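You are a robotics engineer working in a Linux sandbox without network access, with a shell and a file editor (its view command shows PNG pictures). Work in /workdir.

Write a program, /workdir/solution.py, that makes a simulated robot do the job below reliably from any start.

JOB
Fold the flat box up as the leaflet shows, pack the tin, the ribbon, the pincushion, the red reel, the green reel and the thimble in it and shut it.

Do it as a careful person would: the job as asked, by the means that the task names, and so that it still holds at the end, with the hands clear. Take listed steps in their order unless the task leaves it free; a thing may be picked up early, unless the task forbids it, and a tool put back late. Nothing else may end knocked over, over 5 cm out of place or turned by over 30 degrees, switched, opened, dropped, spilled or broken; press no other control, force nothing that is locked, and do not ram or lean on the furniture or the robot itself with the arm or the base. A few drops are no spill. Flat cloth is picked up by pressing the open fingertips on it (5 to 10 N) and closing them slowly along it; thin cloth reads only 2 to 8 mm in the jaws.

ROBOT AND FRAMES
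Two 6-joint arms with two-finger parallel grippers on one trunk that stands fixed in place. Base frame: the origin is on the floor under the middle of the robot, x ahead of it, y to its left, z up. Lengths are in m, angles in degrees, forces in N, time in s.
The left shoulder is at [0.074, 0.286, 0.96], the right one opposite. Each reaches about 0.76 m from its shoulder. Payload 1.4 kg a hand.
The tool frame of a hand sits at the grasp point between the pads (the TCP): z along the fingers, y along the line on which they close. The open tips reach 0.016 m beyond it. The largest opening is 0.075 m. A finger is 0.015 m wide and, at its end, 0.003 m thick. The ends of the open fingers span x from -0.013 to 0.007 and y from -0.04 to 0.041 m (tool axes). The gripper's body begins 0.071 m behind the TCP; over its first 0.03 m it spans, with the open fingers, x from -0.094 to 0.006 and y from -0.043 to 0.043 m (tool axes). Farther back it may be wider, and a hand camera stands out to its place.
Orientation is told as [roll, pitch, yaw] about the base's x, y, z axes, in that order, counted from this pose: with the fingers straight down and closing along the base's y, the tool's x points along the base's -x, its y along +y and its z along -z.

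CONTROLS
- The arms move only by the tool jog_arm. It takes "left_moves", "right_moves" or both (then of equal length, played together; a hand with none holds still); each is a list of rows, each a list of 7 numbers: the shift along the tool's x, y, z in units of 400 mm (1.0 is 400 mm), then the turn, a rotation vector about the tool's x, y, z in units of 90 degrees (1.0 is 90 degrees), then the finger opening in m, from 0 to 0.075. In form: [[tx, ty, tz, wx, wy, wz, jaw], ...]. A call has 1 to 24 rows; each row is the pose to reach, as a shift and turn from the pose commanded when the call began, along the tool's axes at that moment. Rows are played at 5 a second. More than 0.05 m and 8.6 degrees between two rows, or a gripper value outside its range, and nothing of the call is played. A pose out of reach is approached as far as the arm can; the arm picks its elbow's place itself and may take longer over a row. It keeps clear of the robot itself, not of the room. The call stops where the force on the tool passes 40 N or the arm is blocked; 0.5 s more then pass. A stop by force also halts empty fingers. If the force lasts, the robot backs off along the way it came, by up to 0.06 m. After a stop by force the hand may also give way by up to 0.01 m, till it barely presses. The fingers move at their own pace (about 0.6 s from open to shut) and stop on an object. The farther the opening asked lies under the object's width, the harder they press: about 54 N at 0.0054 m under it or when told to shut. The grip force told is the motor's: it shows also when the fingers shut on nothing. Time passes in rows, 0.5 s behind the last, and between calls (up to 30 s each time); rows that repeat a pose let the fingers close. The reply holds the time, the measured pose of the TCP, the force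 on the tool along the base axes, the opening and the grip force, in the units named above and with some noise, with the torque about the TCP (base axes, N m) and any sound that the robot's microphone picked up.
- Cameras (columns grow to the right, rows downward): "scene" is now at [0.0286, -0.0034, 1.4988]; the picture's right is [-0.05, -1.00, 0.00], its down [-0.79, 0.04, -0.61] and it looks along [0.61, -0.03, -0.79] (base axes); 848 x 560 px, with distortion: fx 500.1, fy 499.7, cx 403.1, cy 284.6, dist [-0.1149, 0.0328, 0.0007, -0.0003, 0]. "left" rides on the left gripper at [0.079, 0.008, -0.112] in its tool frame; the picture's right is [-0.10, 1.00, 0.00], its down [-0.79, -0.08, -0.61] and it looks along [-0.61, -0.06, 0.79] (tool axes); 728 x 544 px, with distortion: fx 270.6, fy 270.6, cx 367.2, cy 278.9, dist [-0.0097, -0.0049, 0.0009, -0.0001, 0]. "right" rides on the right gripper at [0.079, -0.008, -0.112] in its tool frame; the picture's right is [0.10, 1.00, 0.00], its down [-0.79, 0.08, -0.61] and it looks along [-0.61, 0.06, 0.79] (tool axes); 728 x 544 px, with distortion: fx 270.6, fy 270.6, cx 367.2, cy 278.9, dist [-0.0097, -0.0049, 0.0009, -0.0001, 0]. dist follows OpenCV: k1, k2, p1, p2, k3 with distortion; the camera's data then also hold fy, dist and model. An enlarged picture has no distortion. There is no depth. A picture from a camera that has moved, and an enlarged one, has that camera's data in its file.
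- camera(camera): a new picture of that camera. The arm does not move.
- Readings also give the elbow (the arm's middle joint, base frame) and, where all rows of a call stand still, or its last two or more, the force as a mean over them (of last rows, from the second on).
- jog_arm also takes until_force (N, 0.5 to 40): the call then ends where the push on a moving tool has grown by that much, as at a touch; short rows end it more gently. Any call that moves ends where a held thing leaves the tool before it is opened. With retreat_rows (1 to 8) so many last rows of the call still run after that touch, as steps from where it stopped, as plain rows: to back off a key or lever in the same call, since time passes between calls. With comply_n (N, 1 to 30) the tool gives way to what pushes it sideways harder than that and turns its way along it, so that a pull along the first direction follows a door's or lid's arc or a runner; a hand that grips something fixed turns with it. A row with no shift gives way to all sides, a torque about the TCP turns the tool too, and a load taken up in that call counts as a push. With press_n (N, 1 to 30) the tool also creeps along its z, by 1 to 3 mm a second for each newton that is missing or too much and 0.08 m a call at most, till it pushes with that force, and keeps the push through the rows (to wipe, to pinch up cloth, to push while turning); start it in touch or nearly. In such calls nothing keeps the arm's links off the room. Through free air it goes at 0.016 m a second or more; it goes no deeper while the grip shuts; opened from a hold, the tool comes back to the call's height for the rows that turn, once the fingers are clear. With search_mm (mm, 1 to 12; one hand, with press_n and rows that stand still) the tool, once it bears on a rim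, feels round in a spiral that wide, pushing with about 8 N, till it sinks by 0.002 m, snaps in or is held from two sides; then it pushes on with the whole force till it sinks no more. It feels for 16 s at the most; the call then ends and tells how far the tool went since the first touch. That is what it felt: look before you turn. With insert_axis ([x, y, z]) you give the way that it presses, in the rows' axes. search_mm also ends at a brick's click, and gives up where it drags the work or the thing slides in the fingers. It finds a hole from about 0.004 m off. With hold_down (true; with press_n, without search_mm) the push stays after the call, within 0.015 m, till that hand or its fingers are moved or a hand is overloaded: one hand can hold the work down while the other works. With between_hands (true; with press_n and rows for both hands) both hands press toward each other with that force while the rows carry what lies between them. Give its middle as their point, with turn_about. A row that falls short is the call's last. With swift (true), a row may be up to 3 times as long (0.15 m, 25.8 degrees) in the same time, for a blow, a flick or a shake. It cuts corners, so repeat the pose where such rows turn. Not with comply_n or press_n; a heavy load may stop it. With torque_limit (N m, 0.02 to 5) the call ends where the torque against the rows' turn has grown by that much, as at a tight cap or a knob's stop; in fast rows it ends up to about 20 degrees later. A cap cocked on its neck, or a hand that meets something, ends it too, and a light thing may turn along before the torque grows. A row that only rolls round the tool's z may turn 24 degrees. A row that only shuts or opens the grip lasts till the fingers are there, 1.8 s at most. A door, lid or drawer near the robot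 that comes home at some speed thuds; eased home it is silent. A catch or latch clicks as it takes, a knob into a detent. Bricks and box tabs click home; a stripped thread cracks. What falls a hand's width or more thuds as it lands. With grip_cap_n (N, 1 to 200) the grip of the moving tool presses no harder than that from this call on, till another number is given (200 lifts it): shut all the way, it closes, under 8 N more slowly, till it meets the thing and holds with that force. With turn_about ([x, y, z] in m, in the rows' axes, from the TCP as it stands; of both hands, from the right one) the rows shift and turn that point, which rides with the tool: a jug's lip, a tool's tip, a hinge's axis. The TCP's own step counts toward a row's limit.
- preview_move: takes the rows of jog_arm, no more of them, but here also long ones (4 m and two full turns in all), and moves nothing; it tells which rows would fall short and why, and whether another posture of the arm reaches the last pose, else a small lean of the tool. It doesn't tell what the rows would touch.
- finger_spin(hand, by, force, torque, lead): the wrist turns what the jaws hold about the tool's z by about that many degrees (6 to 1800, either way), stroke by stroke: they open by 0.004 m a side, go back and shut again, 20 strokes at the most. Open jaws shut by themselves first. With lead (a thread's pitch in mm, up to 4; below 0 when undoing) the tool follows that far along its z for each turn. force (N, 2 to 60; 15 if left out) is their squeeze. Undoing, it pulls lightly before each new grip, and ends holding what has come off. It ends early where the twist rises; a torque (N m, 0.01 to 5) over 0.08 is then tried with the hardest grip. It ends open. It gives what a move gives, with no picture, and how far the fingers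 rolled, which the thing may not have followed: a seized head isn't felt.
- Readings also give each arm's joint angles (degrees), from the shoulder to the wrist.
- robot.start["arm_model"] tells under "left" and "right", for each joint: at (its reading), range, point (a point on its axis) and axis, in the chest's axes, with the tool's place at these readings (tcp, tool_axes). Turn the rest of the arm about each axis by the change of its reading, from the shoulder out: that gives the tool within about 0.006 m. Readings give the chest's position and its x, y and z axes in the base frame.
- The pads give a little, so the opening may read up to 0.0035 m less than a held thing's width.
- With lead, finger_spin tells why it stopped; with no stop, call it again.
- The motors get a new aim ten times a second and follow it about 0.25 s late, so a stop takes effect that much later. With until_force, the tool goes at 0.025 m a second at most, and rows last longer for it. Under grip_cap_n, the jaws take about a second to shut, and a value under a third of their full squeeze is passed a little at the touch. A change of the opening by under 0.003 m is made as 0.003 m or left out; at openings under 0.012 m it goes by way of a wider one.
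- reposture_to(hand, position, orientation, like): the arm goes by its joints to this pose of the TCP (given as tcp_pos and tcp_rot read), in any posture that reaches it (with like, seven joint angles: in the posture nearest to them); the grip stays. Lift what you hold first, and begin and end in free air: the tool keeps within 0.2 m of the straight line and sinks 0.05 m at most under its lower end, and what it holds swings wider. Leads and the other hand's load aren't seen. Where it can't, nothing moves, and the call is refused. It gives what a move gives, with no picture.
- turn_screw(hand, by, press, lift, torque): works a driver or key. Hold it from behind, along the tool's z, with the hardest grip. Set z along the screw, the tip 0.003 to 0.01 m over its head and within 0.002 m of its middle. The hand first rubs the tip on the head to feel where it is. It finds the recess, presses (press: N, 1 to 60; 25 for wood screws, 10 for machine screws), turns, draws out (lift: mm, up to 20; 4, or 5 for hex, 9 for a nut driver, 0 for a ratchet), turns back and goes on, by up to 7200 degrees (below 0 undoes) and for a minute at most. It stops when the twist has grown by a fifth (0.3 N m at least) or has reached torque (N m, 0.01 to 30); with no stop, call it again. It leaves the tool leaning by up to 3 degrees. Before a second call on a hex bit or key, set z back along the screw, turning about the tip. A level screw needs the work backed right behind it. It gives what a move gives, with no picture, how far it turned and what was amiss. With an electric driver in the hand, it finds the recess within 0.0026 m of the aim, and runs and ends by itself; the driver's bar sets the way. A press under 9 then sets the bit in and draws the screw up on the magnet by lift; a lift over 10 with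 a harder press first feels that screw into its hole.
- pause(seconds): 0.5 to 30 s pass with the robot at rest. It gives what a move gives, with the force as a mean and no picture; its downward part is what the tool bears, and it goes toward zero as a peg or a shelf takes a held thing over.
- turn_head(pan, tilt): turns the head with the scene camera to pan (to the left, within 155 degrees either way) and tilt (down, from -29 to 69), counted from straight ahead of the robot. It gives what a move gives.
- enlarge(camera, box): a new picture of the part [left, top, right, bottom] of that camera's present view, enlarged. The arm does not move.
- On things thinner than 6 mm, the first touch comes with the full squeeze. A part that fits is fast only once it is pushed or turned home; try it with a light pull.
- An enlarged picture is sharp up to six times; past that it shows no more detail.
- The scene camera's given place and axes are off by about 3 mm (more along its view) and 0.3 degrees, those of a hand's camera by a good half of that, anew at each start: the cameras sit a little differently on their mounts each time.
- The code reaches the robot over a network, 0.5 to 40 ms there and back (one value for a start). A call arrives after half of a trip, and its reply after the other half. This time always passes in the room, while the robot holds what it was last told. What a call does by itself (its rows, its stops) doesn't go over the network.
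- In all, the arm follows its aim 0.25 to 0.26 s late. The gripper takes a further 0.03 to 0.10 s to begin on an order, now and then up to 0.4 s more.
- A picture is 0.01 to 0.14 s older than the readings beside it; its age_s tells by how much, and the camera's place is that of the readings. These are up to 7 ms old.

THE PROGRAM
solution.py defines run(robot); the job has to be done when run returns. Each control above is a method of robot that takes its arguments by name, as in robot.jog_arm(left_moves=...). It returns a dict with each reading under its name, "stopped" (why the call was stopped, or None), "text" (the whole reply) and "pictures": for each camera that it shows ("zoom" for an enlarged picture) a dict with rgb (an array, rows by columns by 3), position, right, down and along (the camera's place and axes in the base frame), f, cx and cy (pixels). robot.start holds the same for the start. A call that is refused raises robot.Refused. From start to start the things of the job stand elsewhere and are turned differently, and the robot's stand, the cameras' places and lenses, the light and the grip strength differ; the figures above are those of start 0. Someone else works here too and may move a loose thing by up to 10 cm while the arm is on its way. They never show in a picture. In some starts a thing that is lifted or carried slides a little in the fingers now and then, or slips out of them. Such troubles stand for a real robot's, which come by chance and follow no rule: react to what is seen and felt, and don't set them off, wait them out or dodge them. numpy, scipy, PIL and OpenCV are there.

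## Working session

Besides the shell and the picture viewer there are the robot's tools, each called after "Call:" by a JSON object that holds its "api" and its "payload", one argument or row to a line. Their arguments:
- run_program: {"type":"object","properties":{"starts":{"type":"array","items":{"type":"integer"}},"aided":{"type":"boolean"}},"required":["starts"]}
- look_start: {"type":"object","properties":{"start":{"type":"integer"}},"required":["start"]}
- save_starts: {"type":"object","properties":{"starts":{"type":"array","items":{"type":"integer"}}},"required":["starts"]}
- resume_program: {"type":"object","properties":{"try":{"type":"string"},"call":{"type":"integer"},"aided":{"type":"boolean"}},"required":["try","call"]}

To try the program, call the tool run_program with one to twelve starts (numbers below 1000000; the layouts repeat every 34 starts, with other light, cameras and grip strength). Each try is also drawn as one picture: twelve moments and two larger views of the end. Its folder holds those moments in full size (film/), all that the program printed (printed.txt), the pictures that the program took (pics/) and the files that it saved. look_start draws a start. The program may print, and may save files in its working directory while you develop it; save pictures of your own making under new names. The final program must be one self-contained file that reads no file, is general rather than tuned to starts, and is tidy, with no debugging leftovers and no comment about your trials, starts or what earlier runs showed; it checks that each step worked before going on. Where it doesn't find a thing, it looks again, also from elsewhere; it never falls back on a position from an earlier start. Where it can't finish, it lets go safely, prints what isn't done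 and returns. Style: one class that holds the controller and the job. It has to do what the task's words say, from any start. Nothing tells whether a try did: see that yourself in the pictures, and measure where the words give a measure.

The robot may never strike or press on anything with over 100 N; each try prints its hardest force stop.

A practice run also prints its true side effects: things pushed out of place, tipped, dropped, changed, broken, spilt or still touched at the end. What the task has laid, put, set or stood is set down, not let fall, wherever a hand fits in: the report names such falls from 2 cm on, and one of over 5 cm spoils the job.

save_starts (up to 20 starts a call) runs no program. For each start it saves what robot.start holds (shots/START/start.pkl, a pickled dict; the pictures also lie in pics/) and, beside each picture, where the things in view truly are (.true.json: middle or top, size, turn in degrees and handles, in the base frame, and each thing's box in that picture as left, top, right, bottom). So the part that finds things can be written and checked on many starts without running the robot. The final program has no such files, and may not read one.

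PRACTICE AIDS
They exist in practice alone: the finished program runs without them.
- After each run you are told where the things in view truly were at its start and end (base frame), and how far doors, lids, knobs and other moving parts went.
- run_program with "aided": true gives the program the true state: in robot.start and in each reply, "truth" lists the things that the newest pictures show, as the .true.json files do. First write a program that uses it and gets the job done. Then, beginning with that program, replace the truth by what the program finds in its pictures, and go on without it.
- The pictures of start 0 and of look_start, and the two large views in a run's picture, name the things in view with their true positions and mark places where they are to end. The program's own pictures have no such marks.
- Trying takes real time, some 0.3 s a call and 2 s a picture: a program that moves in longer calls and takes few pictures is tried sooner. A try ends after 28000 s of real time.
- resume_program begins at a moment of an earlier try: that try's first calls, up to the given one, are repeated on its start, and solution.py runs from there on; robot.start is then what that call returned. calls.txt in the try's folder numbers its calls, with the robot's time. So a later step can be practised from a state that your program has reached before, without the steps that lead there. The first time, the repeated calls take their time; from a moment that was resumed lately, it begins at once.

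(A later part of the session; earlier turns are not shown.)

Call:
{"api": "run_program", "payload": {
  "starts": [30,31,32,33,239,240,242,244,246,248,249,251]
}}

```text
start 30: the program ran to its end; ended at 1404 s after 1386 calls; force stops 0; side effects: none; picture: runs/087_start30/film.png
truly, at the start (base frame, m): flat box middle [0.514, 0.088, 0.741], turned 14.0 degrees; tin middle [0.3, -0.126, 0.75], turned -179.0 degrees; flat box inside top [0.513, 0.09, 0.743], turned 14.0 degrees; ribbon middle [0.482, -0.149, 0.75], turned 152.0 degrees; pincushion middle [0.643, -0.126, 0.754], turned -40.0 degrees; red reel middle [0.365, -0.199, 0.755], turned 142.0 degrees; green reel middle [0.483, -0.255, 0.755], turned -18.0 degrees; thimble middle [0.425, -0.269, 0.751], turned 131.0 degrees; flat box left back ear middle [0.382, 0.152, 0.741], turned to 0.0 degrees (shut 90.0, open 0.0); flat box left side middle [0.404, 0.062, 0.741], turned to -0.0 degrees (shut 90.0, open 0.0); flat box left lid wing middle [0.372, 0.243, 0.741], turned to 0.0 degrees (shut 90.0, open 0.0); flat box left front ear middle [0.425, -0.028, 0.741], turned to -0.0 degrees (shut 90.0, open 0.0); flat box back wall middle [0.492, 0.179, 0.741], turned to -0.0 degrees (shut 90.0, open 0.0); flat box lid middle [0.471, 0.264, 0.741], turned to -0.0 degrees (shut 90.0, open 0.0); flat box front wall middle [0.535, -0.003, 0.741], turned to -0.0 degrees (shut 90.0, open 0.0); flat box wall top middle [0.542, -0.032, 0.741], turned to -0.0 degrees (shut 90.0, open 0.0)
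truly, at the end (base frame, m): flat box middle [0.399, 0.103, 0.741], turned 0.0 degrees; flat box inside top [0.399, 0.104, 0.743], turned 0.0 degrees; taped thread box middle [0.06, 0.796, 0.917], turned 0.0 degrees; flat box back wall middle [0.399, 0.17, 0.768], turned to 87.8 degrees (shut 90.0, open 0.0); flat box left lid wing middle [0.319, 0.108, 0.771], turned to 96.0 degrees (shut 90.0, open 0.0); flat box lid middle [0.399, 0.11, 0.791], turned to 95.2 degrees (shut 90.0, open 0.0); flat box left side middle [0.312, 0.103, 0.768], turned to 89.8 degrees (shut 90.0, open 0.0)
truly, parts that move: flat box left back ear turns from 90 (shut) to 0 (open) degrees: 0 at the start, -31.1 to 158.5 on the way, 89.6 at the end; flat box left side turns from 90 (shut) to 0 (open) degrees: -0 at the start, -0 to 147.6 on the way, 89.8 at the end; flat box left lid wing turns from 90 (shut) to 0 (open) degrees: 0 at the start, 0 to 163.7 on the way, 96 at the end; flat box left front ear turns from 90 (shut) to 0 (open) degrees: -0 at the start, -31.2 to 156.2 on the way, 89.6 at the end; flat box back wall turns from 90 (shut) to 0 (open) degrees: -0 at the start, -0.8 to 90.5 on the way, 87.8 at the end; flat box lid turns from 90 (shut) to 0 (open) degrees: -0 at the start, -1.2 to 95.3 on the way, 95.2 at the end; flat box front wall turns from 90 (shut) to 0 (open) degrees: -0 at the start, -4.2 to 90.5 on the way, 89.5 at the end; flat box wall top turns from 90 (shut) to 0 (open) degrees: -0 at the start, -0.1 to 97.2 on the way, 85.3 at the end
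The box is folded, packed and shut.

start 31: the program ran to its end; ended at 1699 s after 1673 calls; force stops 0; side effects: none; picture: runs/087_start31/film.png
truly, at the start (base frame, m): flat box middle [0.447, 0.303, 0.741], turned -42.0 degrees; tin middle [0.563, 0.09, 0.75], turned -176.0 degrees; flat box inside top [0.448, 0.305, 0.743], turned -42.0 degrees; ribbon middle [0.343, 0.083, 0.75], turned 154.0 degrees; pincushion middle [0.472, 0.055, 0.754], turned 7.0 degrees; red reel middle [0.713, -0.066, 0.755], turned 135.0 degrees; green reel middle [0.548, -0.007, 0.755], turned 81.0 degrees; thimble middle [0.667, 0.157, 0.751], turned -3.0 degrees; flat box inner wall middle [0.346, 0.189, 0.741], turned to 0.0 degrees (shut 90.0, open 0.0); flat box wall top middle [0.366, 0.211, 0.741], turned to -0.0 degrees (shut 90.0, open 0.0); flat box front wall middle [0.385, 0.234, 0.741], turned to -0.0 degrees (shut 90.0, open 0.0); flat box left front ear middle [0.301, 0.309, 0.741], turned to -0.0 degrees (shut 90.0, open 0.0); flat box right front ear middle [0.47, 0.159, 0.741], turned to -0.0 degrees (shut 90.0, open 0.0); flat box left side middle [0.363, 0.379, 0.741], turned to -0.0 degrees (shut 90.0, open 0.0); flat box right side middle [0.532, 0.228, 0.741], turned to -0.0 degrees (shut 90.0, open 0.0); flat box back wall middle [0.509, 0.373, 0.741], turned to -0.0 degrees (shut 90.0, open 0.0)
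truly, at the end (base frame, m): flat box middle [0.387, 0.097, 0.741], turned -1.0 degrees; flat box inside top [0.387, 0.099, 0.743], turned -1.0 degrees; flat box back wall middle [0.388, 0.165, 0.768], turned to 87.8 degrees (shut 90.0, open 0.0); flat box left lid wing middle [0.307, 0.104, 0.771], turned to 95.9 degrees (shut 90.0, open 0.0); flat box lid middle [0.387, 0.104, 0.791], turned to 95.2 degrees (shut 90.0, open 0.0); flat box left side middle [0.3, 0.099, 0.768], turned to 89.8 degrees (shut 90.0, open 0.0)
truly, parts that move: flat box inner wall turns from 90 (shut) to 0 (open) degrees: 0 at the start, 0 to 96.2 on the way, 90.6 at the end; flat box wall top turns from 90 (shut) to 0 (open) degrees: -0 at the start, -0.1 to 97.4 on the way, 88.6 at the end; flat box front wall turns from 90 (shut) to 0 (open) degrees: -0 at the start, -3.8 to 90.5 on the way, 89.5 at the end; flat box left front ear turns from 90 (shut) to 0 (open) degrees: -0 at the start, -30.4 to 155.9 on the way, 89.6 at the end; flat box right front ear turns from 90 (shut) to 0 (open) degrees: -0 at the start, -8.4 to 154.3 on the way, 89.6 at the end; flat box left side turns from 90 (shut) to 0 (open) degrees: -0 at the start, -0 to 147.5 on the way, 89.8 at the end; flat box right side turns from 90 (shut) to 0 (open) degrees: -0 at the start, -0 to 144.2 on the way, 89.1 at the end; flat box back wall turns from 90 (shut) to 0 (open) degrees: -0 at the start, -1.4 to 90.5 on the way, 87.8 at the end
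The box is folded, packed and shut.

start 32: the program ran to its end; ended at 1405 s after 1354 calls; force stops 0; side effects: none; picture: runs/087_start32/film.png
truly, at the start (base frame, m): flat box middle [0.484, 0.191, 0.741], turned -12.0 degrees; tin middle [0.597, -0.184, 0.75], turned -106.0 degrees; flat box inside top [0.485, 0.193, 0.743], turned -12.0 degrees; ribbon middle [0.407, -0.166, 0.75], turned -179.0 degrees; pincushion middle [0.476, -0.23, 0.754], turned 104.0 degrees; red reel middle [0.575, -0.094, 0.755], turned 84.0 degrees; green reel middle [0.665, -0.221, 0.755], turned 156.0 degrees; thimble middle [0.49, -0.139, 0.751], turned -131.0 degrees; flat box left front ear middle [0.355, 0.124, 0.741], turned to -0.0 degrees (shut 90.0, open 0.0); flat box left side middle [0.373, 0.214, 0.741], turned to -0.0 degrees (shut 90.0, open 0.0); flat box wall top middle [0.459, 0.071, 0.741], turned to -0.0 degrees (shut 90.0, open 0.0); flat box inner wall middle [0.453, 0.042, 0.741], turned to -0.0 degrees (shut 90.0, open 0.0); flat box front wall middle [0.465, 0.1, 0.741], turned to -0.0 degrees (shut 90.0, open 0.0); flat box left back ear middle [0.392, 0.305, 0.741], turned to 0.0 degrees (shut 90.0, open 0.0); flat box right front ear middle [0.576, 0.078, 0.741], turned to -0.0 degrees (shut 90.0, open 0.0); flat box back wall middle [0.503, 0.283, 0.741], turned to -0.0 degrees (shut 90.0, open 0.0)
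truly, at the end (base frame, m): flat box middle [0.392, 0.094, 0.741], turned -1.0 degrees; flat box inside top [0.392, 0.095, 0.743], turned -1.0 degrees; taped thread box middle [0.11, 0.796, 0.917], turned 0.0 degrees; taped thread box middle [0.11, 0.796, 0.954], turned 2.0 degrees; flat box back wall middle [0.393, 0.161, 0.768], turned to 87.9 degrees (shut 90.0, open 0.0); taped thread box middle [-0.025, 0.796, 0.917], turned 4.0 degrees; flat box left lid wing middle [0.313, 0.1, 0.772], turned to 96.8 degrees (shut 90.0, open 0.0); flat box lid middle [0.392, 0.101, 0.791], turned to 95.2 degrees (shut 90.0, open 0.0); flat box left side middle [0.306, 0.095, 0.768], turned to 89.8 degrees (shut 90.0, open 0.0)
truly, parts that move: flat box left front ear turns from 90 (shut) to 0 (open) degrees: -0 at the start, -28 to 155.5 on the way, 89.6 at the end; flat box left side turns from 90 (shut) to 0 (open) degrees: -0 at the start, -0 to 147 on the way, 89.8 at the end; flat box wall top turns from 90 (shut) to 0 (open) degrees: -0 at the start, -0.1 to 97.7 on the way, 87.4 at the end; flat box inner wall turns from 90 (shut) to 0 (open) degrees: -0 at the start, -0 to 107.5 on the way, 91.9 at the end; flat box front wall turns from 90 (shut) to 0 (open) degrees: -0 at the start, -3.2 to 90.5 on the way, 89.5 at the end; flat box left back ear turns from 90 (shut) to 0 (open) degrees: 0 at the start, -27.9 to 157.9 on the way, 89.7 at the end; flat box right front ear turns from 90 (shut) to 0 (open) degrees: -0 at the start, -23.7 to 154.6 on the way, 89.6 at the end; flat box back wall turns from 90 (shut) to 0 (open) degrees: -0 at the start, -0.7 to 90.5 on the way, 87.9 at the end
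The box is folded, packed and shut.

start 33: the program ran to its end; ended at 1420 s after 1393 calls; force stops 0; side effects: none; picture: runs/087_start33/film.png
truly, at the start (base frame, m): flat box middle [0.434, 0.174, 0.741], turned 36.0 degrees; tin middle [0.461, -0.056, 0.75], turned -12.0 degrees; flat box inside top [0.433, 0.176, 0.743], turned 36.0 degrees; ribbon middle [0.659, 0.001, 0.75], turned -1.0 degrees; pincushion middle [0.362, -0.026, 0.754], turned 55.0 degrees; red reel middle [0.389, -0.111, 0.755], turned 37.0 degrees; green reel middle [0.336, -0.171, 0.755], turned 154.0 degrees; thimble middle [0.48, -0.142, 0.751], turned -92.0 degrees; flat box left side middle [0.343, 0.108, 0.741], turned to -0.0 degrees (shut 90.0, open 0.0); flat box left back ear middle [0.288, 0.183, 0.741], turned to 0.0 degrees (shut 90.0, open 0.0); flat box left front ear middle [0.397, 0.033, 0.741], turned to -0.0 degrees (shut 90.0, open 0.0); flat box left lid wing middle [0.244, 0.264, 0.741], turned to 0.0 degrees (shut 90.0, open 0.0); flat box back wall middle [0.379, 0.25, 0.741], turned to -0.0 degrees (shut 90.0, open 0.0); flat box front wall middle [0.489, 0.099, 0.741], turned to -0.0 degrees (shut 90.0, open 0.0); flat box lid middle [0.328, 0.321, 0.741], turned to -0.0 degrees (shut 90.0, open 0.0); flat box wall top middle [0.507, 0.075, 0.741], turned to -0.0 degrees (shut 90.0, open 0.0)
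truly, at the end (base frame, m): flat box middle [0.387, 0.096, 0.741], turned 0.0 degrees; flat box inside top [0.387, 0.097, 0.743], turned 0.0 degrees; flat box back wall middle [0.387, 0.163, 0.768], turned to 87.8 degrees (shut 90.0, open 0.0); flat box left lid wing middle [0.308, 0.1, 0.772], turned to 97.3 degrees (shut 90.0, open 0.0); flat box lid middle [0.387, 0.103, 0.791], turned to 95.2 degrees (shut 90.0, open 0.0); flat box left side middle [0.3, 0.095, 0.768], turned to 89.8 degrees (shut 90.0, open 0.0)
truly, parts that move: flat box left side turns from 90 (shut) to 0 (open) degrees: -0 at the start, -0 to 151.1 on the way, 89.8 at the end; flat box left back ear turns from 90 (shut) to 0 (open) degrees: 0 at the start, -46.1 to 158.1 on the way, 89.6 at the end; flat box left front ear turns from 90 (shut) to 0 (open) degrees: -0 at the start, -20.4 to 155.9 on the way, 89.6 at the end; flat box left lid wing turns from 90 (shut) to 0 (open) degrees: 0 at the start, 0 to 166.3 on the way, 97.3 at the end; flat box back wall turns from 90 (shut) to 0 (open) degrees: -0 at the start, -0.7 to 90.5 on the way, 87.8 at the end; flat box front wall turns from 90 (shut) to 0 (open) degrees: -0 at the start, -5.5 to 90.5 on the way, 89.5 at the end; flat box lid turns from 90 (shut) to 0 (open) degrees: -0 at the start, -1.3 to 95.3 on the way, 95.2 at the end; flat box wall top turns from 90 (shut) to 0 (open) degrees: -0 at the start, -0 to 97.4 on the way, 87.1 at the end
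The box is folded, packed and shut.

start 239: the program ran to its end; ended at 1382 s after 1316 calls; force stops 0; side effects: none; picture: runs/087_start239/film.png
truly, at the start (base frame, m): flat box middle [0.425, 0.167, 0.741], turned -37.0 degrees; tin middle [0.568, -0.176, 0.75], turned 92.0 degrees; flat box inside top [0.426, 0.169, 0.743], turned -37.0 degrees; ribbon middle [0.633, -0.098, 0.75], turned 79.0 degrees; pincushion middle [0.293, -0.07, 0.754], turned 151.0 degrees; red reel middle [0.405, -0.065, 0.755], turned -73.0 degrees; green reel middle [0.385, -0.132, 0.755], turned 95.0 degrees; thimble middle [0.526, -0.234, 0.751], turned -91.0 degrees; flat box inner wall middle [0.333, 0.045, 0.741], turned to -0.0 degrees (shut 90.0, open 0.0); flat box wall top middle [0.351, 0.069, 0.741], turned to -0.0 degrees (shut 90.0, open 0.0); flat box left front ear middle [0.279, 0.161, 0.741], turned to -0.0 degrees (shut 90.0, open 0.0); flat box front wall middle [0.369, 0.093, 0.741], turned to -0.0 degrees (shut 90.0, open 0.0); flat box left side middle [0.334, 0.235, 0.741], turned to -0.0 degrees (shut 90.0, open 0.0); flat box right front ear middle [0.46, 0.025, 0.741], turned to -0.0 degrees (shut 90.0, open 0.0); flat box right side middle [0.515, 0.099, 0.741], turned to -0.0 degrees (shut 90.0, open 0.0); flat box left back ear middle [0.39, 0.309, 0.741], turned to 0.0 degrees (shut 90.0, open 0.0)
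truly, at the end (base frame, m): flat box middle [0.393, 0.101, 0.741], turned -1.0 degrees; flat box inside top [0.393, 0.102, 0.743], turned -1.0 degrees; flat box back wall middle [0.394, 0.168, 0.768], turned to 87.9 degrees (shut 90.0, open 0.0); flat box left lid wing middle [0.314, 0.107, 0.772], turned to 97.2 degrees (shut 90.0, open 0.0); flat box lid middle [0.393, 0.108, 0.791], turned to 95.1 degrees (shut 90.0, open 0.0); flat box left side middle [0.307, 0.102, 0.768], turned to 89.8 degrees (shut 90.0, open 0.0)
truly, parts that move: flat box inner wall turns from 90 (shut) to 0 (open) degrees: -0 at the start, -0 to 105.9 on the way, 93.4 at the end; flat box wall top turns from 90 (shut) to 0 (open) degrees: -0 at the start, -0.1 to 97.3 on the way, 85.8 at the end; flat box left front ear turns from 90 (shut) to 0 (open) degrees: -0 at the start, -12.5 to 156.3 on the way, 89.6 at the end; flat box front wall turns from 90 (shut) to 0 (open) degrees: -0 at the start, -3.3 to 90.5 on the way, 89.5 at the end; flat box left side turns from 90 (shut) to 0 (open) degrees: -0 at the start, -0 to 147 on the way, 89.8 at the end; flat box right front ear turns from 90 (shut) to 0 (open) degrees: -0 at the start, -17.1 to 151.3 on the way, 89.6 at the end; flat box right side turns from 90 (shut) to 0 (open) degrees: -0 at the start, -0 to 142.5 on the way, 89 at the end; flat box left back ear turns from 90 (shut) to 0 (open) degrees: 0 at the start, -28.1 to 158.1 on the way, 89.7 at the end
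The box is folded, packed and shut.

start 240: the program ran to its end; ended at 1425 s after 1392 calls; force stops 0; side effects: none; picture: runs/087_start240/film.png
truly, at the start (base frame, m): flat box middle [0.399, 0.187, 0.741], turned -29.0 degrees; tin middle [0.414, -0.072, 0.75], turned 104.0 degrees; flat box inside top [0.4, 0.189, 0.743], turned -29.0 degrees; ribbon middle [0.737, -0.075, 0.75], turned -150.0 degrees; pincushion middle [0.649, -0.081, 0.754], turned -31.0 degrees; red reel middle [0.637, 0.019, 0.755], turned 2.0 degrees; green reel middle [0.612, -0.161, 0.755], turned -144.0 degrees; thimble middle [0.365, -0.172, 0.751], turned -52.0 degrees; flat box left side middle [0.3, 0.241, 0.741], turned to -0.0 degrees (shut 90.0, open 0.0); flat box back wall middle [0.444, 0.269, 0.741], turned to -0.0 degrees (shut 90.0, open 0.0); flat box front wall middle [0.354, 0.105, 0.741], turned to -0.0 degrees (shut 90.0, open 0.0); flat box left back ear middle [0.345, 0.323, 0.741], turned to 0.0 degrees (shut 90.0, open 0.0); flat box wall top middle [0.34, 0.079, 0.741], turned to -0.0 degrees (shut 90.0, open 0.0); flat box left front ear middle [0.256, 0.16, 0.741], turned to -0.0 degrees (shut 90.0, open 0.0); flat box right side middle [0.498, 0.133, 0.741], turned to -0.0 degrees (shut 90.0, open 0.0); flat box inner wall middle [0.326, 0.053, 0.741], turned to -0.0 degrees (shut 90.0, open 0.0)
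truly, at the end (base frame, m): flat box middle [0.393, 0.1, 0.741], turned -3.0 degrees; flat box inside top [0.393, 0.101, 0.743], turned -3.0 degrees; flat box back wall middle [0.396, 0.167, 0.768], turned to 87.8 degrees (shut 90.0, open 0.0); flat box left lid wing middle [0.313, 0.109, 0.771], turned to 95.0 degrees (shut 90.0, open 0.0); flat box left side middle [0.306, 0.104, 0.768], turned to 89.8 degrees (shut 90.0, open 0.0); flat box lid middle [0.393, 0.107, 0.791], turned to 95.2 degrees (shut 90.0, open 0.0)
truly, parts that move: flat box left side turns from 90 (shut) to 0 (open) degrees: -0 at the start, -0 to 146.9 on the way, 89.8 at the end; flat box back wall turns from 90 (shut) to 0 (open) degrees: -0 at the start, -1 to 90.5 on the way, 87.8 at the end; flat box front wall turns from 90 (shut) to 0 (open) degrees: -0 at the start, -4.3 to 90.5 on the way, 89.5 at the end; flat box left back ear turns from 90 (shut) to 0 (open) degrees: 0 at the start, -27.9 to 158.1 on the way, 89.7 at the end; flat box wall top turns from 90 (shut) to 0 (open) degrees: -0 at the start, -0.1 to 96.7 on the way, 87.5 at the end; flat box left front ear turns from 90 (shut) to 0 (open) degrees: -0 at the start, -27.9 to 154.9 on the way, 89.6 at the end; flat box right side turns from 90 (shut) to 0 (open) degrees: -0 at the start, -0 to 144.3 on the way, 89.8 at the end; flat box inner wall turns from 90 (shut) to 0 (open) degrees: -0 at the start, -0 to 108.1 on the way, 91.7 at the end
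The box is folded, packed and shut.

start 242: the program ran to its end; ended at 1491 s after 1438 calls; force stops 0; side effects: none; picture: runs/087_start242/film.png
truly, at the start (base frame, m): flat box middle [0.366, 0.056, 0.741], turned 6.0 degrees; tin middle [0.439, -0.204, 0.75], turned -148.0 degrees; flat box inside top [0.366, 0.058, 0.743], turned 6.0 degrees; ribbon middle [0.207, -0.166, 0.75], turned 111.0 degrees; pincushion middle [0.558, -0.152, 0.754], turned 159.0 degrees; red reel middle [0.635, -0.185, 0.755], turned 100.0 degrees; green reel middle [0.348, -0.22, 0.755], turned 179.0 degrees; thimble middle [0.291, -0.164, 0.751], turned 49.0 degrees; flat box left side middle [0.253, 0.044, 0.741], turned to -0.0 degrees (shut 90.0, open 0.0); flat box left back ear middle [0.243, 0.135, 0.741], turned to 0.0 degrees (shut 90.0, open 0.0); flat box left front ear middle [0.264, -0.048, 0.741], turned to -0.0 degrees (shut 90.0, open 0.0); flat box back wall middle [0.355, 0.149, 0.741], turned to -0.0 degrees (shut 90.0, open 0.0); flat box front wall middle [0.376, -0.036, 0.741], turned to -0.0 degrees (shut 90.0, open 0.0); flat box wall top middle [0.38, -0.066, 0.741], turned to -0.0 degrees (shut 90.0, open 0.0); flat box left lid wing middle [0.244, 0.228, 0.741], turned to 0.0 degrees (shut 90.0, open 0.0); flat box inner wall middle [0.383, -0.095, 0.741], turned to -0.0 degrees (shut 90.0, open 0.0)
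truly, at the end (base frame, m): flat box middle [0.383, 0.098, 0.741], turned 0.0 degrees; flat box inside top [0.383, 0.099, 0.743], turned 0.0 degrees; flat box back wall middle [0.383, 0.165, 0.768], turned to 87.8 degrees (shut 90.0, open 0.0); flat box left lid wing middle [0.304, 0.103, 0.772], turned to 96.5 degrees (shut 90.0, open 0.0); flat box lid middle [0.383, 0.105, 0.791], turned to 95.0 degrees (shut 90.0, open 0.0); flat box left side middle [0.297, 0.098, 0.768], turned to 89.7 degrees (shut 90.0, open 0.0); leaflet middle [0.628, 0.233, 0.873], turned -88.0 degrees
truly, parts that move: flat box left side turns from 90 (shut) to 0 (open) degrees: -0 at the start, -0 to 148.1 on the way, 89.7 at the end; flat box left back ear turns from 90 (shut) to 0 (open) degrees: 0 at the start, -33.6 to 158.7 on the way, 89.6 at the end; flat box left front ear turns from 90 (shut) to 0 (open) degrees: -0 at the start, -30 to 155.4 on the way, 89.6 at the end; flat box back wall turns from 90 (shut) to 0 (open) degrees: -0 at the start, -2.3 to 90.5 on the way, 87.8 at the end; flat box front wall turns from 90 (shut) to 0 (open) degrees: -0 at the start, -4.4 to 90.5 on the way, 89.5 at the end; flat box wall top turns from 90 (shut) to 0 (open) degrees: -0 at the start, -0.1 to 96.5 on the way, 88.8 at the end; flat box left lid wing turns from 90 (shut) to 0 (open) degrees: 0 at the start, 0 to 166 on the way, 96.5 at the end; flat box inner wall turns from 90 (shut) to 0 (open) degrees: -0 at the start, -0 to 109.5 on the way, 90.7 at the end
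packing the red reel: the red reel has been moved
The box is folded, packed and shut.

start 244: the program ran to its end; ended at 1363 s after 1307 calls; force stops 0; side effects: none; picture: runs/087_start244/film.png
truly, at the start (base frame, m): flat box middle [0.442, 0.18, 0.741], turned -13.0 degrees; tin middle [0.577, -0.158, 0.75], turned 173.0 degrees; flat box inside top [0.442, 0.182, 0.743], turned -13.0 degrees; ribbon middle [0.447, -0.14, 0.75], turned -118.0 degrees; pincushion middle [0.3, -0.059, 0.754], turned -66.0 degrees; red reel middle [0.365, -0.13, 0.755], turned 62.0 degrees; green reel middle [0.68, -0.159, 0.755], turned 116.0 degrees; thimble middle [0.326, -0.195, 0.751], turned 103.0 degrees; flat box left front ear middle [0.311, 0.115, 0.741], turned to -0.0 degrees (shut 90.0, open 0.0); flat box left side middle [0.332, 0.205, 0.741], turned to -0.0 degrees (shut 90.0, open 0.0); flat box front wall middle [0.421, 0.089, 0.741], turned to -0.0 degrees (shut 90.0, open 0.0); flat box wall top middle [0.415, 0.06, 0.741], turned to -0.0 degrees (shut 90.0, open 0.0); flat box inner wall middle [0.408, 0.031, 0.741], turned to -0.0 degrees (shut 90.0, open 0.0); flat box left back ear middle [0.352, 0.295, 0.741], turned to 0.0 degrees (shut 90.0, open 0.0); flat box back wall middle [0.463, 0.271, 0.741], turned to -0.0 degrees (shut 90.0, open 0.0); flat box right front ear middle [0.532, 0.065, 0.741], turned to -0.0 degrees (shut 90.0, open 0.0)
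truly, at the end (base frame, m): flat box middle [0.394, 0.096, 0.741], turned -1.0 degrees; flat box inside top [0.394, 0.097, 0.743], turned -1.0 degrees; flat box back wall middle [0.395, 0.163, 0.768], turned to 87.8 degrees (shut 90.0, open 0.0); flat box left lid wing middle [0.314, 0.101, 0.772], turned to 96.4 degrees (shut 90.0, open 0.0); flat box lid middle [0.394, 0.103, 0.791], turned to 95.2 degrees (shut 90.0, open 0.0); flat box left side middle [0.308, 0.096, 0.768], turned to 89.8 degrees (shut 90.0, open 0.0)
truly, parts that move: flat box left front ear turns from 90 (shut) to 0 (open) degrees: -0 at the start, -29.4 to 155.9 on the way, 89.6 at the end; flat box left side turns from 90 (shut) to 0 (open) degrees: -0 at the start, -0 to 147.3 on the way, 89.8 at the end; flat box front wall turns from 90 (shut) to 0 (open) degrees: -0 at the start, -5.4 to 90.5 on the way, 89.5 at the end; flat box wall top turns from 90 (shut) to 0 (open) degrees: -0 at the start, -0.1 to 97.2 on the way, 86.8 at the end; flat box inner wall turns from 90 (shut) to 0 (open) degrees: -0 at the start, -0 to 107.4 on the way, 92.5 at the end; flat box left back ear turns from 90 (shut) to 0 (open) degrees: 0 at the start, -29.3 to 158.5 on the way, 89.6 at the end; flat box back wall turns from 90 (shut) to 0 (open) degrees: -0 at the start, -0.7 to 90.5 on the way, 87.8 at the end; flat box right front ear turns from 90 (shut) to 0 (open) degrees: -0 at the start, -19.5 to 154 on the way, 89.6 at the end
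The box is folded, packed and shut.

start 246: the program ran to its end; ended at 1394 s after 1335 calls; force stops 0; side effects: none; picture: runs/087_start246/film.png
truly, at the start (base frame, m): flat box middle [0.423, 0.067, 0.741], turned 0.0 degrees; tin middle [0.371, -0.24, 0.75], turned -156.0 degrees; flat box inside top [0.423, 0.069, 0.743], turned 0.0 degrees; ribbon middle [0.275, -0.219, 0.75], turned 103.0 degrees; pincushion middle [0.476, -0.302, 0.754], turned 110.0 degrees; red reel middle [0.57, -0.18, 0.755], turned 156.0 degrees; green reel middle [0.472, -0.18, 0.755], turned 93.0 degrees; thimble middle [0.299, -0.292, 0.751], turned 72.0 degrees; flat box left side middle [0.31, 0.067, 0.741], turned to -0.0 degrees (shut 90.0, open 0.0); flat box left front ear middle [0.31, -0.026, 0.741], turned to -0.0 degrees (shut 90.0, open 0.0); flat box left back ear middle [0.309, 0.159, 0.741], turned to 0.0 degrees (shut 90.0, open 0.0); flat box front wall middle [0.423, -0.026, 0.741], turned to -0.0 degrees (shut 90.0, open 0.0); flat box wall top middle [0.424, -0.056, 0.741], turned to -0.0 degrees (shut 90.0, open 0.0); flat box back wall middle [0.422, 0.161, 0.741], turned to -0.0 degrees (shut 90.0, open 0.0); flat box inner wall middle [0.424, -0.085, 0.741], turned to -0.0 degrees (shut 90.0, open 0.0); flat box left lid wing middle [0.32, 0.251, 0.741], turned to 0.0 degrees (shut 90.0, open 0.0)
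truly, at the end (base frame, m): flat box middle [0.396, 0.098, 0.741], turned 2.0 degrees; flat box inside top [0.396, 0.1, 0.743], turned 2.0 degrees; flat box back wall middle [0.394, 0.166, 0.768], turned to 87.8 degrees (shut 90.0, open 0.0); flat box left lid wing middle [0.316, 0.101, 0.771], turned to 95.8 degrees (shut 90.0, open 0.0); flat box lid middle [0.395, 0.105, 0.791], turned to 95.2 degrees (shut 90.0, open 0.0); flat box left side middle [0.309, 0.096, 0.768], turned to 89.8 degrees (shut 90.0, open 0.0)
truly, parts that move: flat box left side turns from 90 (shut) to 0 (open) degrees: -0 at the start, -0 to 147.1 on the way, 89.8 at the end; flat box left front ear turns from 90 (shut) to 0 (open) degrees: -0 at the start, -29 to 155 on the way, 89.6 at the end; flat box left back ear turns from 90 (shut) to 0 (open) degrees: 0 at the start, -28.9 to 157.9 on the way, 89.7 at the end; flat box front wall turns from 90 (shut) to 0 (open) degrees: -0 at the start, -5.7 to 90.5 on the way, 89.5 at the end; flat box wall top turns from 90 (shut) to 0 (open) degrees: -0 at the start, -0.1 to 97.3 on the way, 85.6 at the end; flat box back wall turns from 90 (shut) to 0 (open) degrees: -0 at the start, -0.7 to 90.5 on the way, 87.8 at the end; flat box inner wall turns from 90 (shut) to 0 (open) degrees: -0 at the start, -0 to 106.3 on the way, 93.7 at the end; flat box left lid wing turns from 90 (shut) to 0 (open) degrees: 0 at the start, 0 to 165.9 on the way, 95.8 at the end
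The box is folded, packed and shut.

start 248: the program ran to its end; ended at 1390 s after 1310 calls; force stops 0; side effects: none; picture: runs/087_start248/film.png
truly, at the start (base frame, m): flat box middle [0.382, 0.175, 0.741], turned -12.0 degrees; tin middle [0.615, -0.177, 0.75], turned -142.0 degrees; flat box inside top [0.383, 0.177, 0.743], turned -12.0 degrees; ribbon middle [0.653, -0.07, 0.75], turned 104.0 degrees; pincushion middle [0.384, -0.096, 0.754], turned 104.0 degrees; red reel middle [0.484, -0.083, 0.755], turned 150.0 degrees; green reel middle [0.388, -0.181, 0.755], turned -129.0 degrees; thimble middle [0.283, -0.132, 0.751], turned 108.0 degrees; flat box left front ear middle [0.252, 0.109, 0.741], turned to -0.0 degrees (shut 90.0, open 0.0); flat box front wall middle [0.362, 0.084, 0.741], turned to -0.0 degrees (shut 90.0, open 0.0); flat box left side middle [0.272, 0.199, 0.741], turned to -0.0 degrees (shut 90.0, open 0.0); flat box wall top middle [0.356, 0.055, 0.741], turned to -0.0 degrees (shut 90.0, open 0.0); flat box inner wall middle [0.35, 0.026, 0.741], turned to -0.0 degrees (shut 90.0, open 0.0); flat box left back ear middle [0.292, 0.29, 0.741], turned to 0.0 degrees (shut 90.0, open 0.0); flat box back wall middle [0.402, 0.266, 0.741], turned to -0.0 degrees (shut 90.0, open 0.0); flat box right front ear middle [0.473, 0.061, 0.741], turned to -0.0 degrees (shut 90.0, open 0.0)
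truly, at the end (base frame, m): flat box middle [0.392, 0.1, 0.741], turned 0.0 degrees; flat box inside top [0.392, 0.101, 0.743], turned 0.0 degrees; flat box back wall middle [0.392, 0.167, 0.768], turned to 87.8 degrees (shut 90.0, open 0.0); flat box left lid wing middle [0.312, 0.104, 0.771], turned to 96.0 degrees (shut 90.0, open 0.0); flat box lid middle [0.392, 0.107, 0.791], turned to 95.2 degrees (shut 90.0, open 0.0); flat box left side middle [0.306, 0.099, 0.768], turned to 89.8 degrees (shut 90.0, open 0.0)
truly, parts that move: flat box left front ear turns from 90 (shut) to 0 (open) degrees: -0 at the start, -31.7 to 155.5 on the way, 89.6 at the end; flat box front wall turns from 90 (shut) to 0 (open) degrees: -0 at the start, -5 to 90.5 on the way, 89.5 at the end; flat box left side turns from 90 (shut) to 0 (open) degrees: -0 at the start, -0 to 147.8 on the way, 89.8 at the end; flat box wall top turns from 90 (shut) to 0 (open) degrees: -0 at the start, -0.1 to 97.3 on the way, 87.1 at the end; flat box inner wall turns from 90 (shut) to 0 (open) degrees: -0 at the start, -0 to 107.6 on the way, 92.1 at the end; flat box left back ear turns from 90 (shut) to 0 (open) degrees: 0 at the start, -31.7 to 158.4 on the way, 89.6 at the end; flat box back wall turns from 90 (shut) to 0 (open) degrees: -0 at the start, -0.7 to 90.5 on the way, 87.8 at the end; flat box right front ear turns from 90 (shut) to 0 (open) degrees: -0 at the start, -20 to 151.5 on the way, 89.6 at the end
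packing the ribbon: the ribbon has been moved
The box is folded, packed and shut.

start 249: the program ran to its end; ended at 1733 s after 1646 calls; force stops 0; side effects: none; picture: runs/087_start249/film.png
truly, at the start (base frame, m): flat box middle [0.438, 0.22, 0.741], turned -23.0 degrees; tin middle [0.606, -0.157, 0.75], turned 62.0 degrees; flat box inside top [0.438, 0.221, 0.743], turned -23.0 degrees; ribbon middle [0.596, -0.048, 0.75], turned -133.0 degrees; pincushion middle [0.449, -0.15, 0.754], turned -83.0 degrees; red reel middle [0.463, -0.048, 0.755], turned 129.0 degrees; green reel middle [0.514, -0.118, 0.755], turned -10.0 degrees; thimble middle [0.326, -0.024, 0.751], turned 38.0 degrees; flat box left side middle [0.334, 0.264, 0.741], turned to -0.0 degrees (shut 90.0, open 0.0); flat box front wall middle [0.401, 0.134, 0.741], turned to -0.0 degrees (shut 90.0, open 0.0); flat box left front ear middle [0.297, 0.179, 0.741], turned to -0.0 degrees (shut 90.0, open 0.0); flat box wall top middle [0.389, 0.107, 0.741], turned to -0.0 degrees (shut 90.0, open 0.0); flat box inner wall middle [0.377, 0.08, 0.741], turned to -0.0 degrees (shut 90.0, open 0.0); flat box back wall middle [0.474, 0.305, 0.741], turned to -0.0 degrees (shut 90.0, open 0.0); flat box left back ear middle [0.37, 0.349, 0.741], turned to 0.0 degrees (shut 90.0, open 0.0); flat box right side middle [0.542, 0.175, 0.741], turned to -0.0 degrees (shut 90.0, open 0.0)
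truly, at the end (base frame, m): flat box middle [0.402, 0.03, 0.741], turned 18.0 degrees; tin middle [0.352, 0.051, 0.753], turned 149.0 degrees; flat box inside top [0.402, 0.032, 0.743], turned 18.0 degrees; ribbon middle [0.407, 0.018, 0.753], turned -53.0 degrees; pincushion middle [0.432, 0.079, 0.757], turned -1.0 degrees; red reel middle [0.359, -0.004, 0.758], turned -155.0 degrees; green reel middle [0.459, 0.027, 0.758], turned 79.0 degrees; thimble middle [0.397, 0.075, 0.754], turned -9.0 degrees; flat box wall top middle [0.421, -0.031, 0.794], turned to 92.6 degrees (shut 90.0, open 0.0); flat box front wall middle [0.422, -0.034, 0.768], turned to 89.5 degrees (shut 90.0, open 0.0); flat box lid middle [0.378, 0.107, 0.842], turned to 55.0 degrees (shut 90.0, open 0.0); flat box inner wall middle [0.42, -0.027, 0.768], turned to 86.6 degrees (shut 90.0, open 0.0); flat box left side middle [0.319, 0.004, 0.768], turned to 89.6 degrees (shut 90.0, open 0.0); flat box back wall middle [0.377, 0.109, 0.763], turned to 52.0 degrees (shut 90.0, open 0.0); flat box right lid wing middle [0.459, 0.113, 0.839], turned to 97.7 degrees (shut 90.0, open 0.0); flat box lid flap middle [0.386, 0.081, 0.921], turned to 9.1 degrees (shut 90.0, open 0.0)
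truly, parts that move: flat box left side turns from 90 (shut) to 0 (open) degrees: -0 at the start, -0 to 147.9 on the way, 89.6 at the end; flat box front wall turns from 90 (shut) to 0 (open) degrees: -0 at the start, -4.6 to 90.5 on the way, 89.5 at the end; flat box left front ear turns from 90 (shut) to 0 (open) degrees: -0 at the start, -31.8 to 156.1 on the way, 89.6 at the end; flat box wall top turns from 90 (shut) to 0 (open) degrees: -0 at the start, -0.1 to 97.3 on the way, 92.6 at the end; flat box inner wall turns from 90 (shut) to 0 (open) degrees: -0 at the start, -0 to 108.3 on the way, 86.6 at the end; flat box back wall turns from 90 (shut) to 0 (open) degrees: -0 at the start, -0.7 to 90.5 on the way, 52 at the end; flat box left back ear turns from 90 (shut) to 0 (open) degrees: 0 at the start, -31.8 to 157.6 on the way, 90.4 at the end; flat box right side turns from 90 (shut) to 0 (open) degrees: -0 at the start, -0 to 144.7 on the way, 89.5 at the end
making room: the fingers hold 0 mm instead of the thimble
packing the tin: stopped in row 6 (right hand): the held thing left the tool; the commanded pose is now the measured one
shutting the lid did not work. Not done: shutting.

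start 251: the program ran to its end; ended at 1621 s after 1575 calls; force stops 0; side effects: none; picture: runs/087_start251/film.png
truly, at the start (base frame, m): flat box middle [0.478, 0.24, 0.741], turned 47.0 degrees; tin middle [0.438, -0.002, 0.75], turned 122.0 degrees; flat box inside top [0.477, 0.241, 0.743], turned 47.0 degrees; ribbon middle [0.671, -0.132, 0.75], turned -5.0 degrees; pincushion middle [0.395, -0.097, 0.754], turned 174.0 degrees; red reel middle [0.512, -0.094, 0.755], turned 5.0 degrees; green reel middle [0.667, -0.017, 0.755], turned 107.0 degrees; thimble middle [0.682, -0.07, 0.751], turned -122.0 degrees; flat box left back ear middle [0.333, 0.221, 0.741], turned to 0.0 degrees (shut 90.0, open 0.0); flat box left side middle [0.4, 0.158, 0.741], turned to -0.0 degrees (shut 90.0, open 0.0); flat box left lid wing middle [0.274, 0.293, 0.741], turned to 0.0 degrees (shut 90.0, open 0.0); flat box back wall middle [0.41, 0.304, 0.741], turned to -0.0 degrees (shut 90.0, open 0.0); flat box left front ear middle [0.468, 0.095, 0.741], turned to -0.0 degrees (shut 90.0, open 0.0); flat box lid middle [0.346, 0.365, 0.741], turned to -0.0 degrees (shut 90.0, open 0.0); flat box front wall middle [0.546, 0.176, 0.741], turned to -0.0 degrees (shut 90.0, open 0.0); flat box lid flap middle [0.285, 0.422, 0.741], turned to 0.0 degrees (shut 90.0, open 0.0)
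truly, at the end (base frame, m): flat box middle [0.394, 0.093, 0.741], turned 0.0 degrees; flat box inside top [0.394, 0.094, 0.743], turned 0.0 degrees; flat box back wall middle [0.394, 0.16, 0.768], turned to 87.8 degrees (shut 90.0, open 0.0); flat box left lid wing middle [0.314, 0.098, 0.771], turned to 95.7 degrees (shut 90.0, open 0.0); flat box lid middle [0.394, 0.1, 0.791], turned to 95.2 degrees (shut 90.0, open 0.0); flat box left side middle [0.308, 0.093, 0.768], turned to 89.8 degrees (shut 90.0, open 0.0)
truly, parts that move: flat box left back ear turns from 90 (shut) to 0 (open) degrees: 0 at the start, -26.9 to 158 on the way, 89.7 at the end; flat box left side turns from 90 (shut) to 0 (open) degrees: -0 at the start, -0 to 146 on the way, 89.8 at the end; flat box left lid wing turns from 90 (shut) to 0 (open) degrees: 0 at the start, 0 to 162.7 on the way, 95.7 at the end; flat box back wall turns from 90 (shut) to 0 (open) degrees: -0 at the start, -0.7 to 90.5 on the way, 87.8 at the end; flat box left front ear turns from 90 (shut) to 0 (open) degrees: -0 at the start, -27 to 155.8 on the way, 89.6 at the end; flat box lid turns from 90 (shut) to 0 (open) degrees: -0 at the start, -1.4 to 95.2 on the way, 95.2 at the end; flat box front wall turns from 90 (shut) to 0 (open) degrees: -0 at the start, -5.3 to 90.5 on the way, 89.5 at the end; flat box lid flap turns from 90 (shut) to 0 (open) degrees: 0 at the start, 0 to 119.5 on the way, 84.5 at the end
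The box is folded, packed and shut.
```

```bash
cd /workdir && cmp solution.py bak/r87/solution.py; python3 tmp/ends.py 087; cat tmp/ends.py; ls runs/087_start249 runs/087_start249/film; ls runs/087_start249/pics | grep png | tail -60 | tr '\n' ' '
```

```text
# ends.py run: for each try the last close-up of the packed tray and the last close-up of the box
import sys,glob,json,cv2,numpy as np
T=[]
for d in sorted(glob.glob(f'runs/{int(sys.argv[1]):03d}_*')):
    Z=sorted(glob.glob(d+'/pics/*zoom*.png'),key=lambda f:int(f.split('/')[-1].split('_')[0]))
    S=[cv2.imread(f).shape for f in Z[-12:]];J=[json.load(open(f[:-4]+'.json')) for f in Z[-12:]]
    things=[f for f,s in zip(Z[-12:],S) if abs(s[1]/s[0]-S[-1][1]/S[-1][0])>.03][-1:] or Z[-2:-1]
    for f in(things[0],Z[-1]):
        j=json.load(open(f[:-4]+'.json'));im=cv2.imread(f);p=np.array([.395,.115,.77])-j['position'];u=[j['f']*p@j[k]/(p@j['along'])+j[c] for k,c in(('right','cx'),('down','cy'))];r=j['f']*.14/(p@j['along'])
        k=200/(2*r);t=cv2.warpAffine(im,np.array([[k,0,100-k*u[0]],[0,k,100-k*u[1]]]),(200,200),flags=cv2.INTER_AREA)
        t=np.clip(255*(t/255.)**.7*1.1,0,255).astype(np.uint8);cv2.putText(t,d.split('start')[1],(3,18),0,.6,(0,255,255),2);T.append(t)
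T+=[0*T[0]]*(-len(T)%6)
cv2.imwrite('tmp/m1.png',np.vstack([np.hstack(T[i:i+6]) for i in range(0,len(T),6)]))
runs/087_start249:
calls.txt
film
film.png
pics
printed.txt
solution.py

runs/087_start249/film:
00_0s.png
01_44s.png
02_92s.png
03_153s.png
04_242s.png
05_378s.png
06_616s.png
07_765s.png
08_942s.png
09_1172s.png
10_1445s.png
11_1733s.png
371_left.png 395_zoom.png 396_left.png 397_right.png 402_right.png 416_left.png 451_zoom.png 452_left.png 453_right.png 458_right.png 471_left.png 506_zoom.png 507_left.png 508_right.png 513_right.png 524_left.png 559_zoom.png 560_left.png 561_right.png 566_right.png 580_left.png 614_zoom.png 615_left.png 616_right.png 621_left.png 682_zoom.png 687_left.png 704_zoom.png 705_left.png 706_right.png 711_right.png 731_zoom.png 732_left.png 733_right.png 738_left.png 747_right.png 783_zoom.png 784_left.png 785_right.png 790_right.png 801_left.png 834_zoom.png 835_left.png 836_right.png 841_right.png 857_zoom.png 858_left.png 859_right.png 864_left.png 877_right.png 905_zoom.png 906_left.png 907_right.png 912_right.png 927_left.png 962_zoom.png 963_left.png 964_right.png 969_right.png 982_left.png 
```

View /workdir/tmp/m1.png

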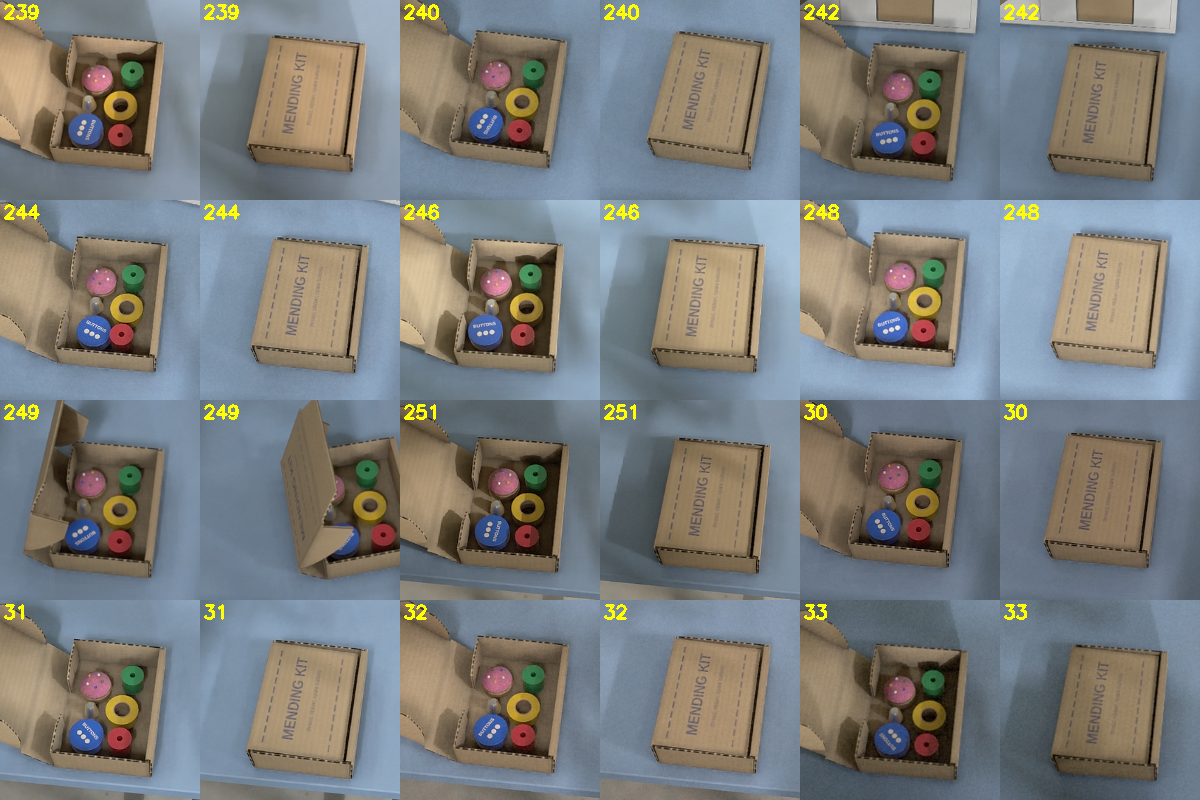

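```bash
cd /workdir && ls runs/087_start249/pics | grep png | sort -n | tail -48 | tr '\n' ' '; echo; tail -5 runs/087_start249/calls.txt | cut -c1-300; cat montage.py | head -20
```

```text
1135_right.png 1146_right.png 1167_zoom.png 1168_zoom.png 1173_right.png 1185_right.png 1208_zoom.png 1209_zoom.png 1214_right.png 1225_right.png 1247_zoom.png 1248_zoom.png 1253_right.png 1264_right.png 1283_zoom.png 1284_zoom.png 1289_right.png 1301_right.png 1324_zoom.png 1325_zoom.png 1330_right.png 1345_right.png 1368_zoom.png 1369_zoom.png 1375_right.png 1436_zoom.png 1437_left.png 1438_right.png 1444_right.png 1503_zoom.png 1504_left.png 1505_right.png 1511_right.png 1534_zoom.png 1535_left.png 1536_right.png 1541_right.png 1603_zoom.png 1604_left.png 1605_right.png 1610_right.png 1633_zoom.png 1634_left.png 1635_right.png 1640_right.png 1702_zoom.png 1703_left.png 1704_right.png 
1642 1726.9 s jog_arm
1643 1727.0 s preview_move
1644 1731.5 s jog_arm
1645 1731.5 s preview_move
1646 1732.7 s jog_arm
import sys,cv2,numpy as np
def montage(files,out,cols=3,w=None):
    ims=[cv2.imread(f) if isinstance(f,str) else f for f in files]
    if w is None: w=ims[0].shape[1]
    h=int(ims[0].shape[0]*w/ims[0].shape[1])
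    o=[]
    for f,i in zip(files,ims):
        i=cv2.resize(i,(w,h),interpolation=cv2.INTER_AREA if i.shape[1]>w else cv2.INTER_CUBIC)
        if isinstance(f,str): cv2.putText(i,f[-32:],(3,14),0,0.45,(0,255,255),1)
        o.append(i)
    while len(o)%cols: o.append(np.zeros_like(o[0]))
    cv2.imwrite(out,np.vstack([np.hstack(o[i:i+cols]) for i in range(0,len(o),cols)]))
if __name__=='__main__':
    montage(sys.argv[4:],sys.argv[1],int(sys.argv[2]),int(sys.argv[3]))
```

```bash
cd /workdir/runs/087_start249/pics && python3 /workdir/montage.py /workdir/tmp/m2.png 3 480 1368_zoom.png 1375_right.png 1436_zoom.png 1437_left.png 1438_right.png 1503_zoom.png 1504_left.png 1603_zoom.png 1604_left.png; cat /workdir/tmp/dev2.py | head -5
```

```text
import sys,glob,re
S={'tin':28,'rib':-18,'pin':28,'red':-22,'gre':-22,'thi':30}
for r in sys.argv[1:]:
  for d in sorted(glob.glob(f'runs/{int(r):03d}_*')):
    t=open(d+'/dev.txt').read()
```

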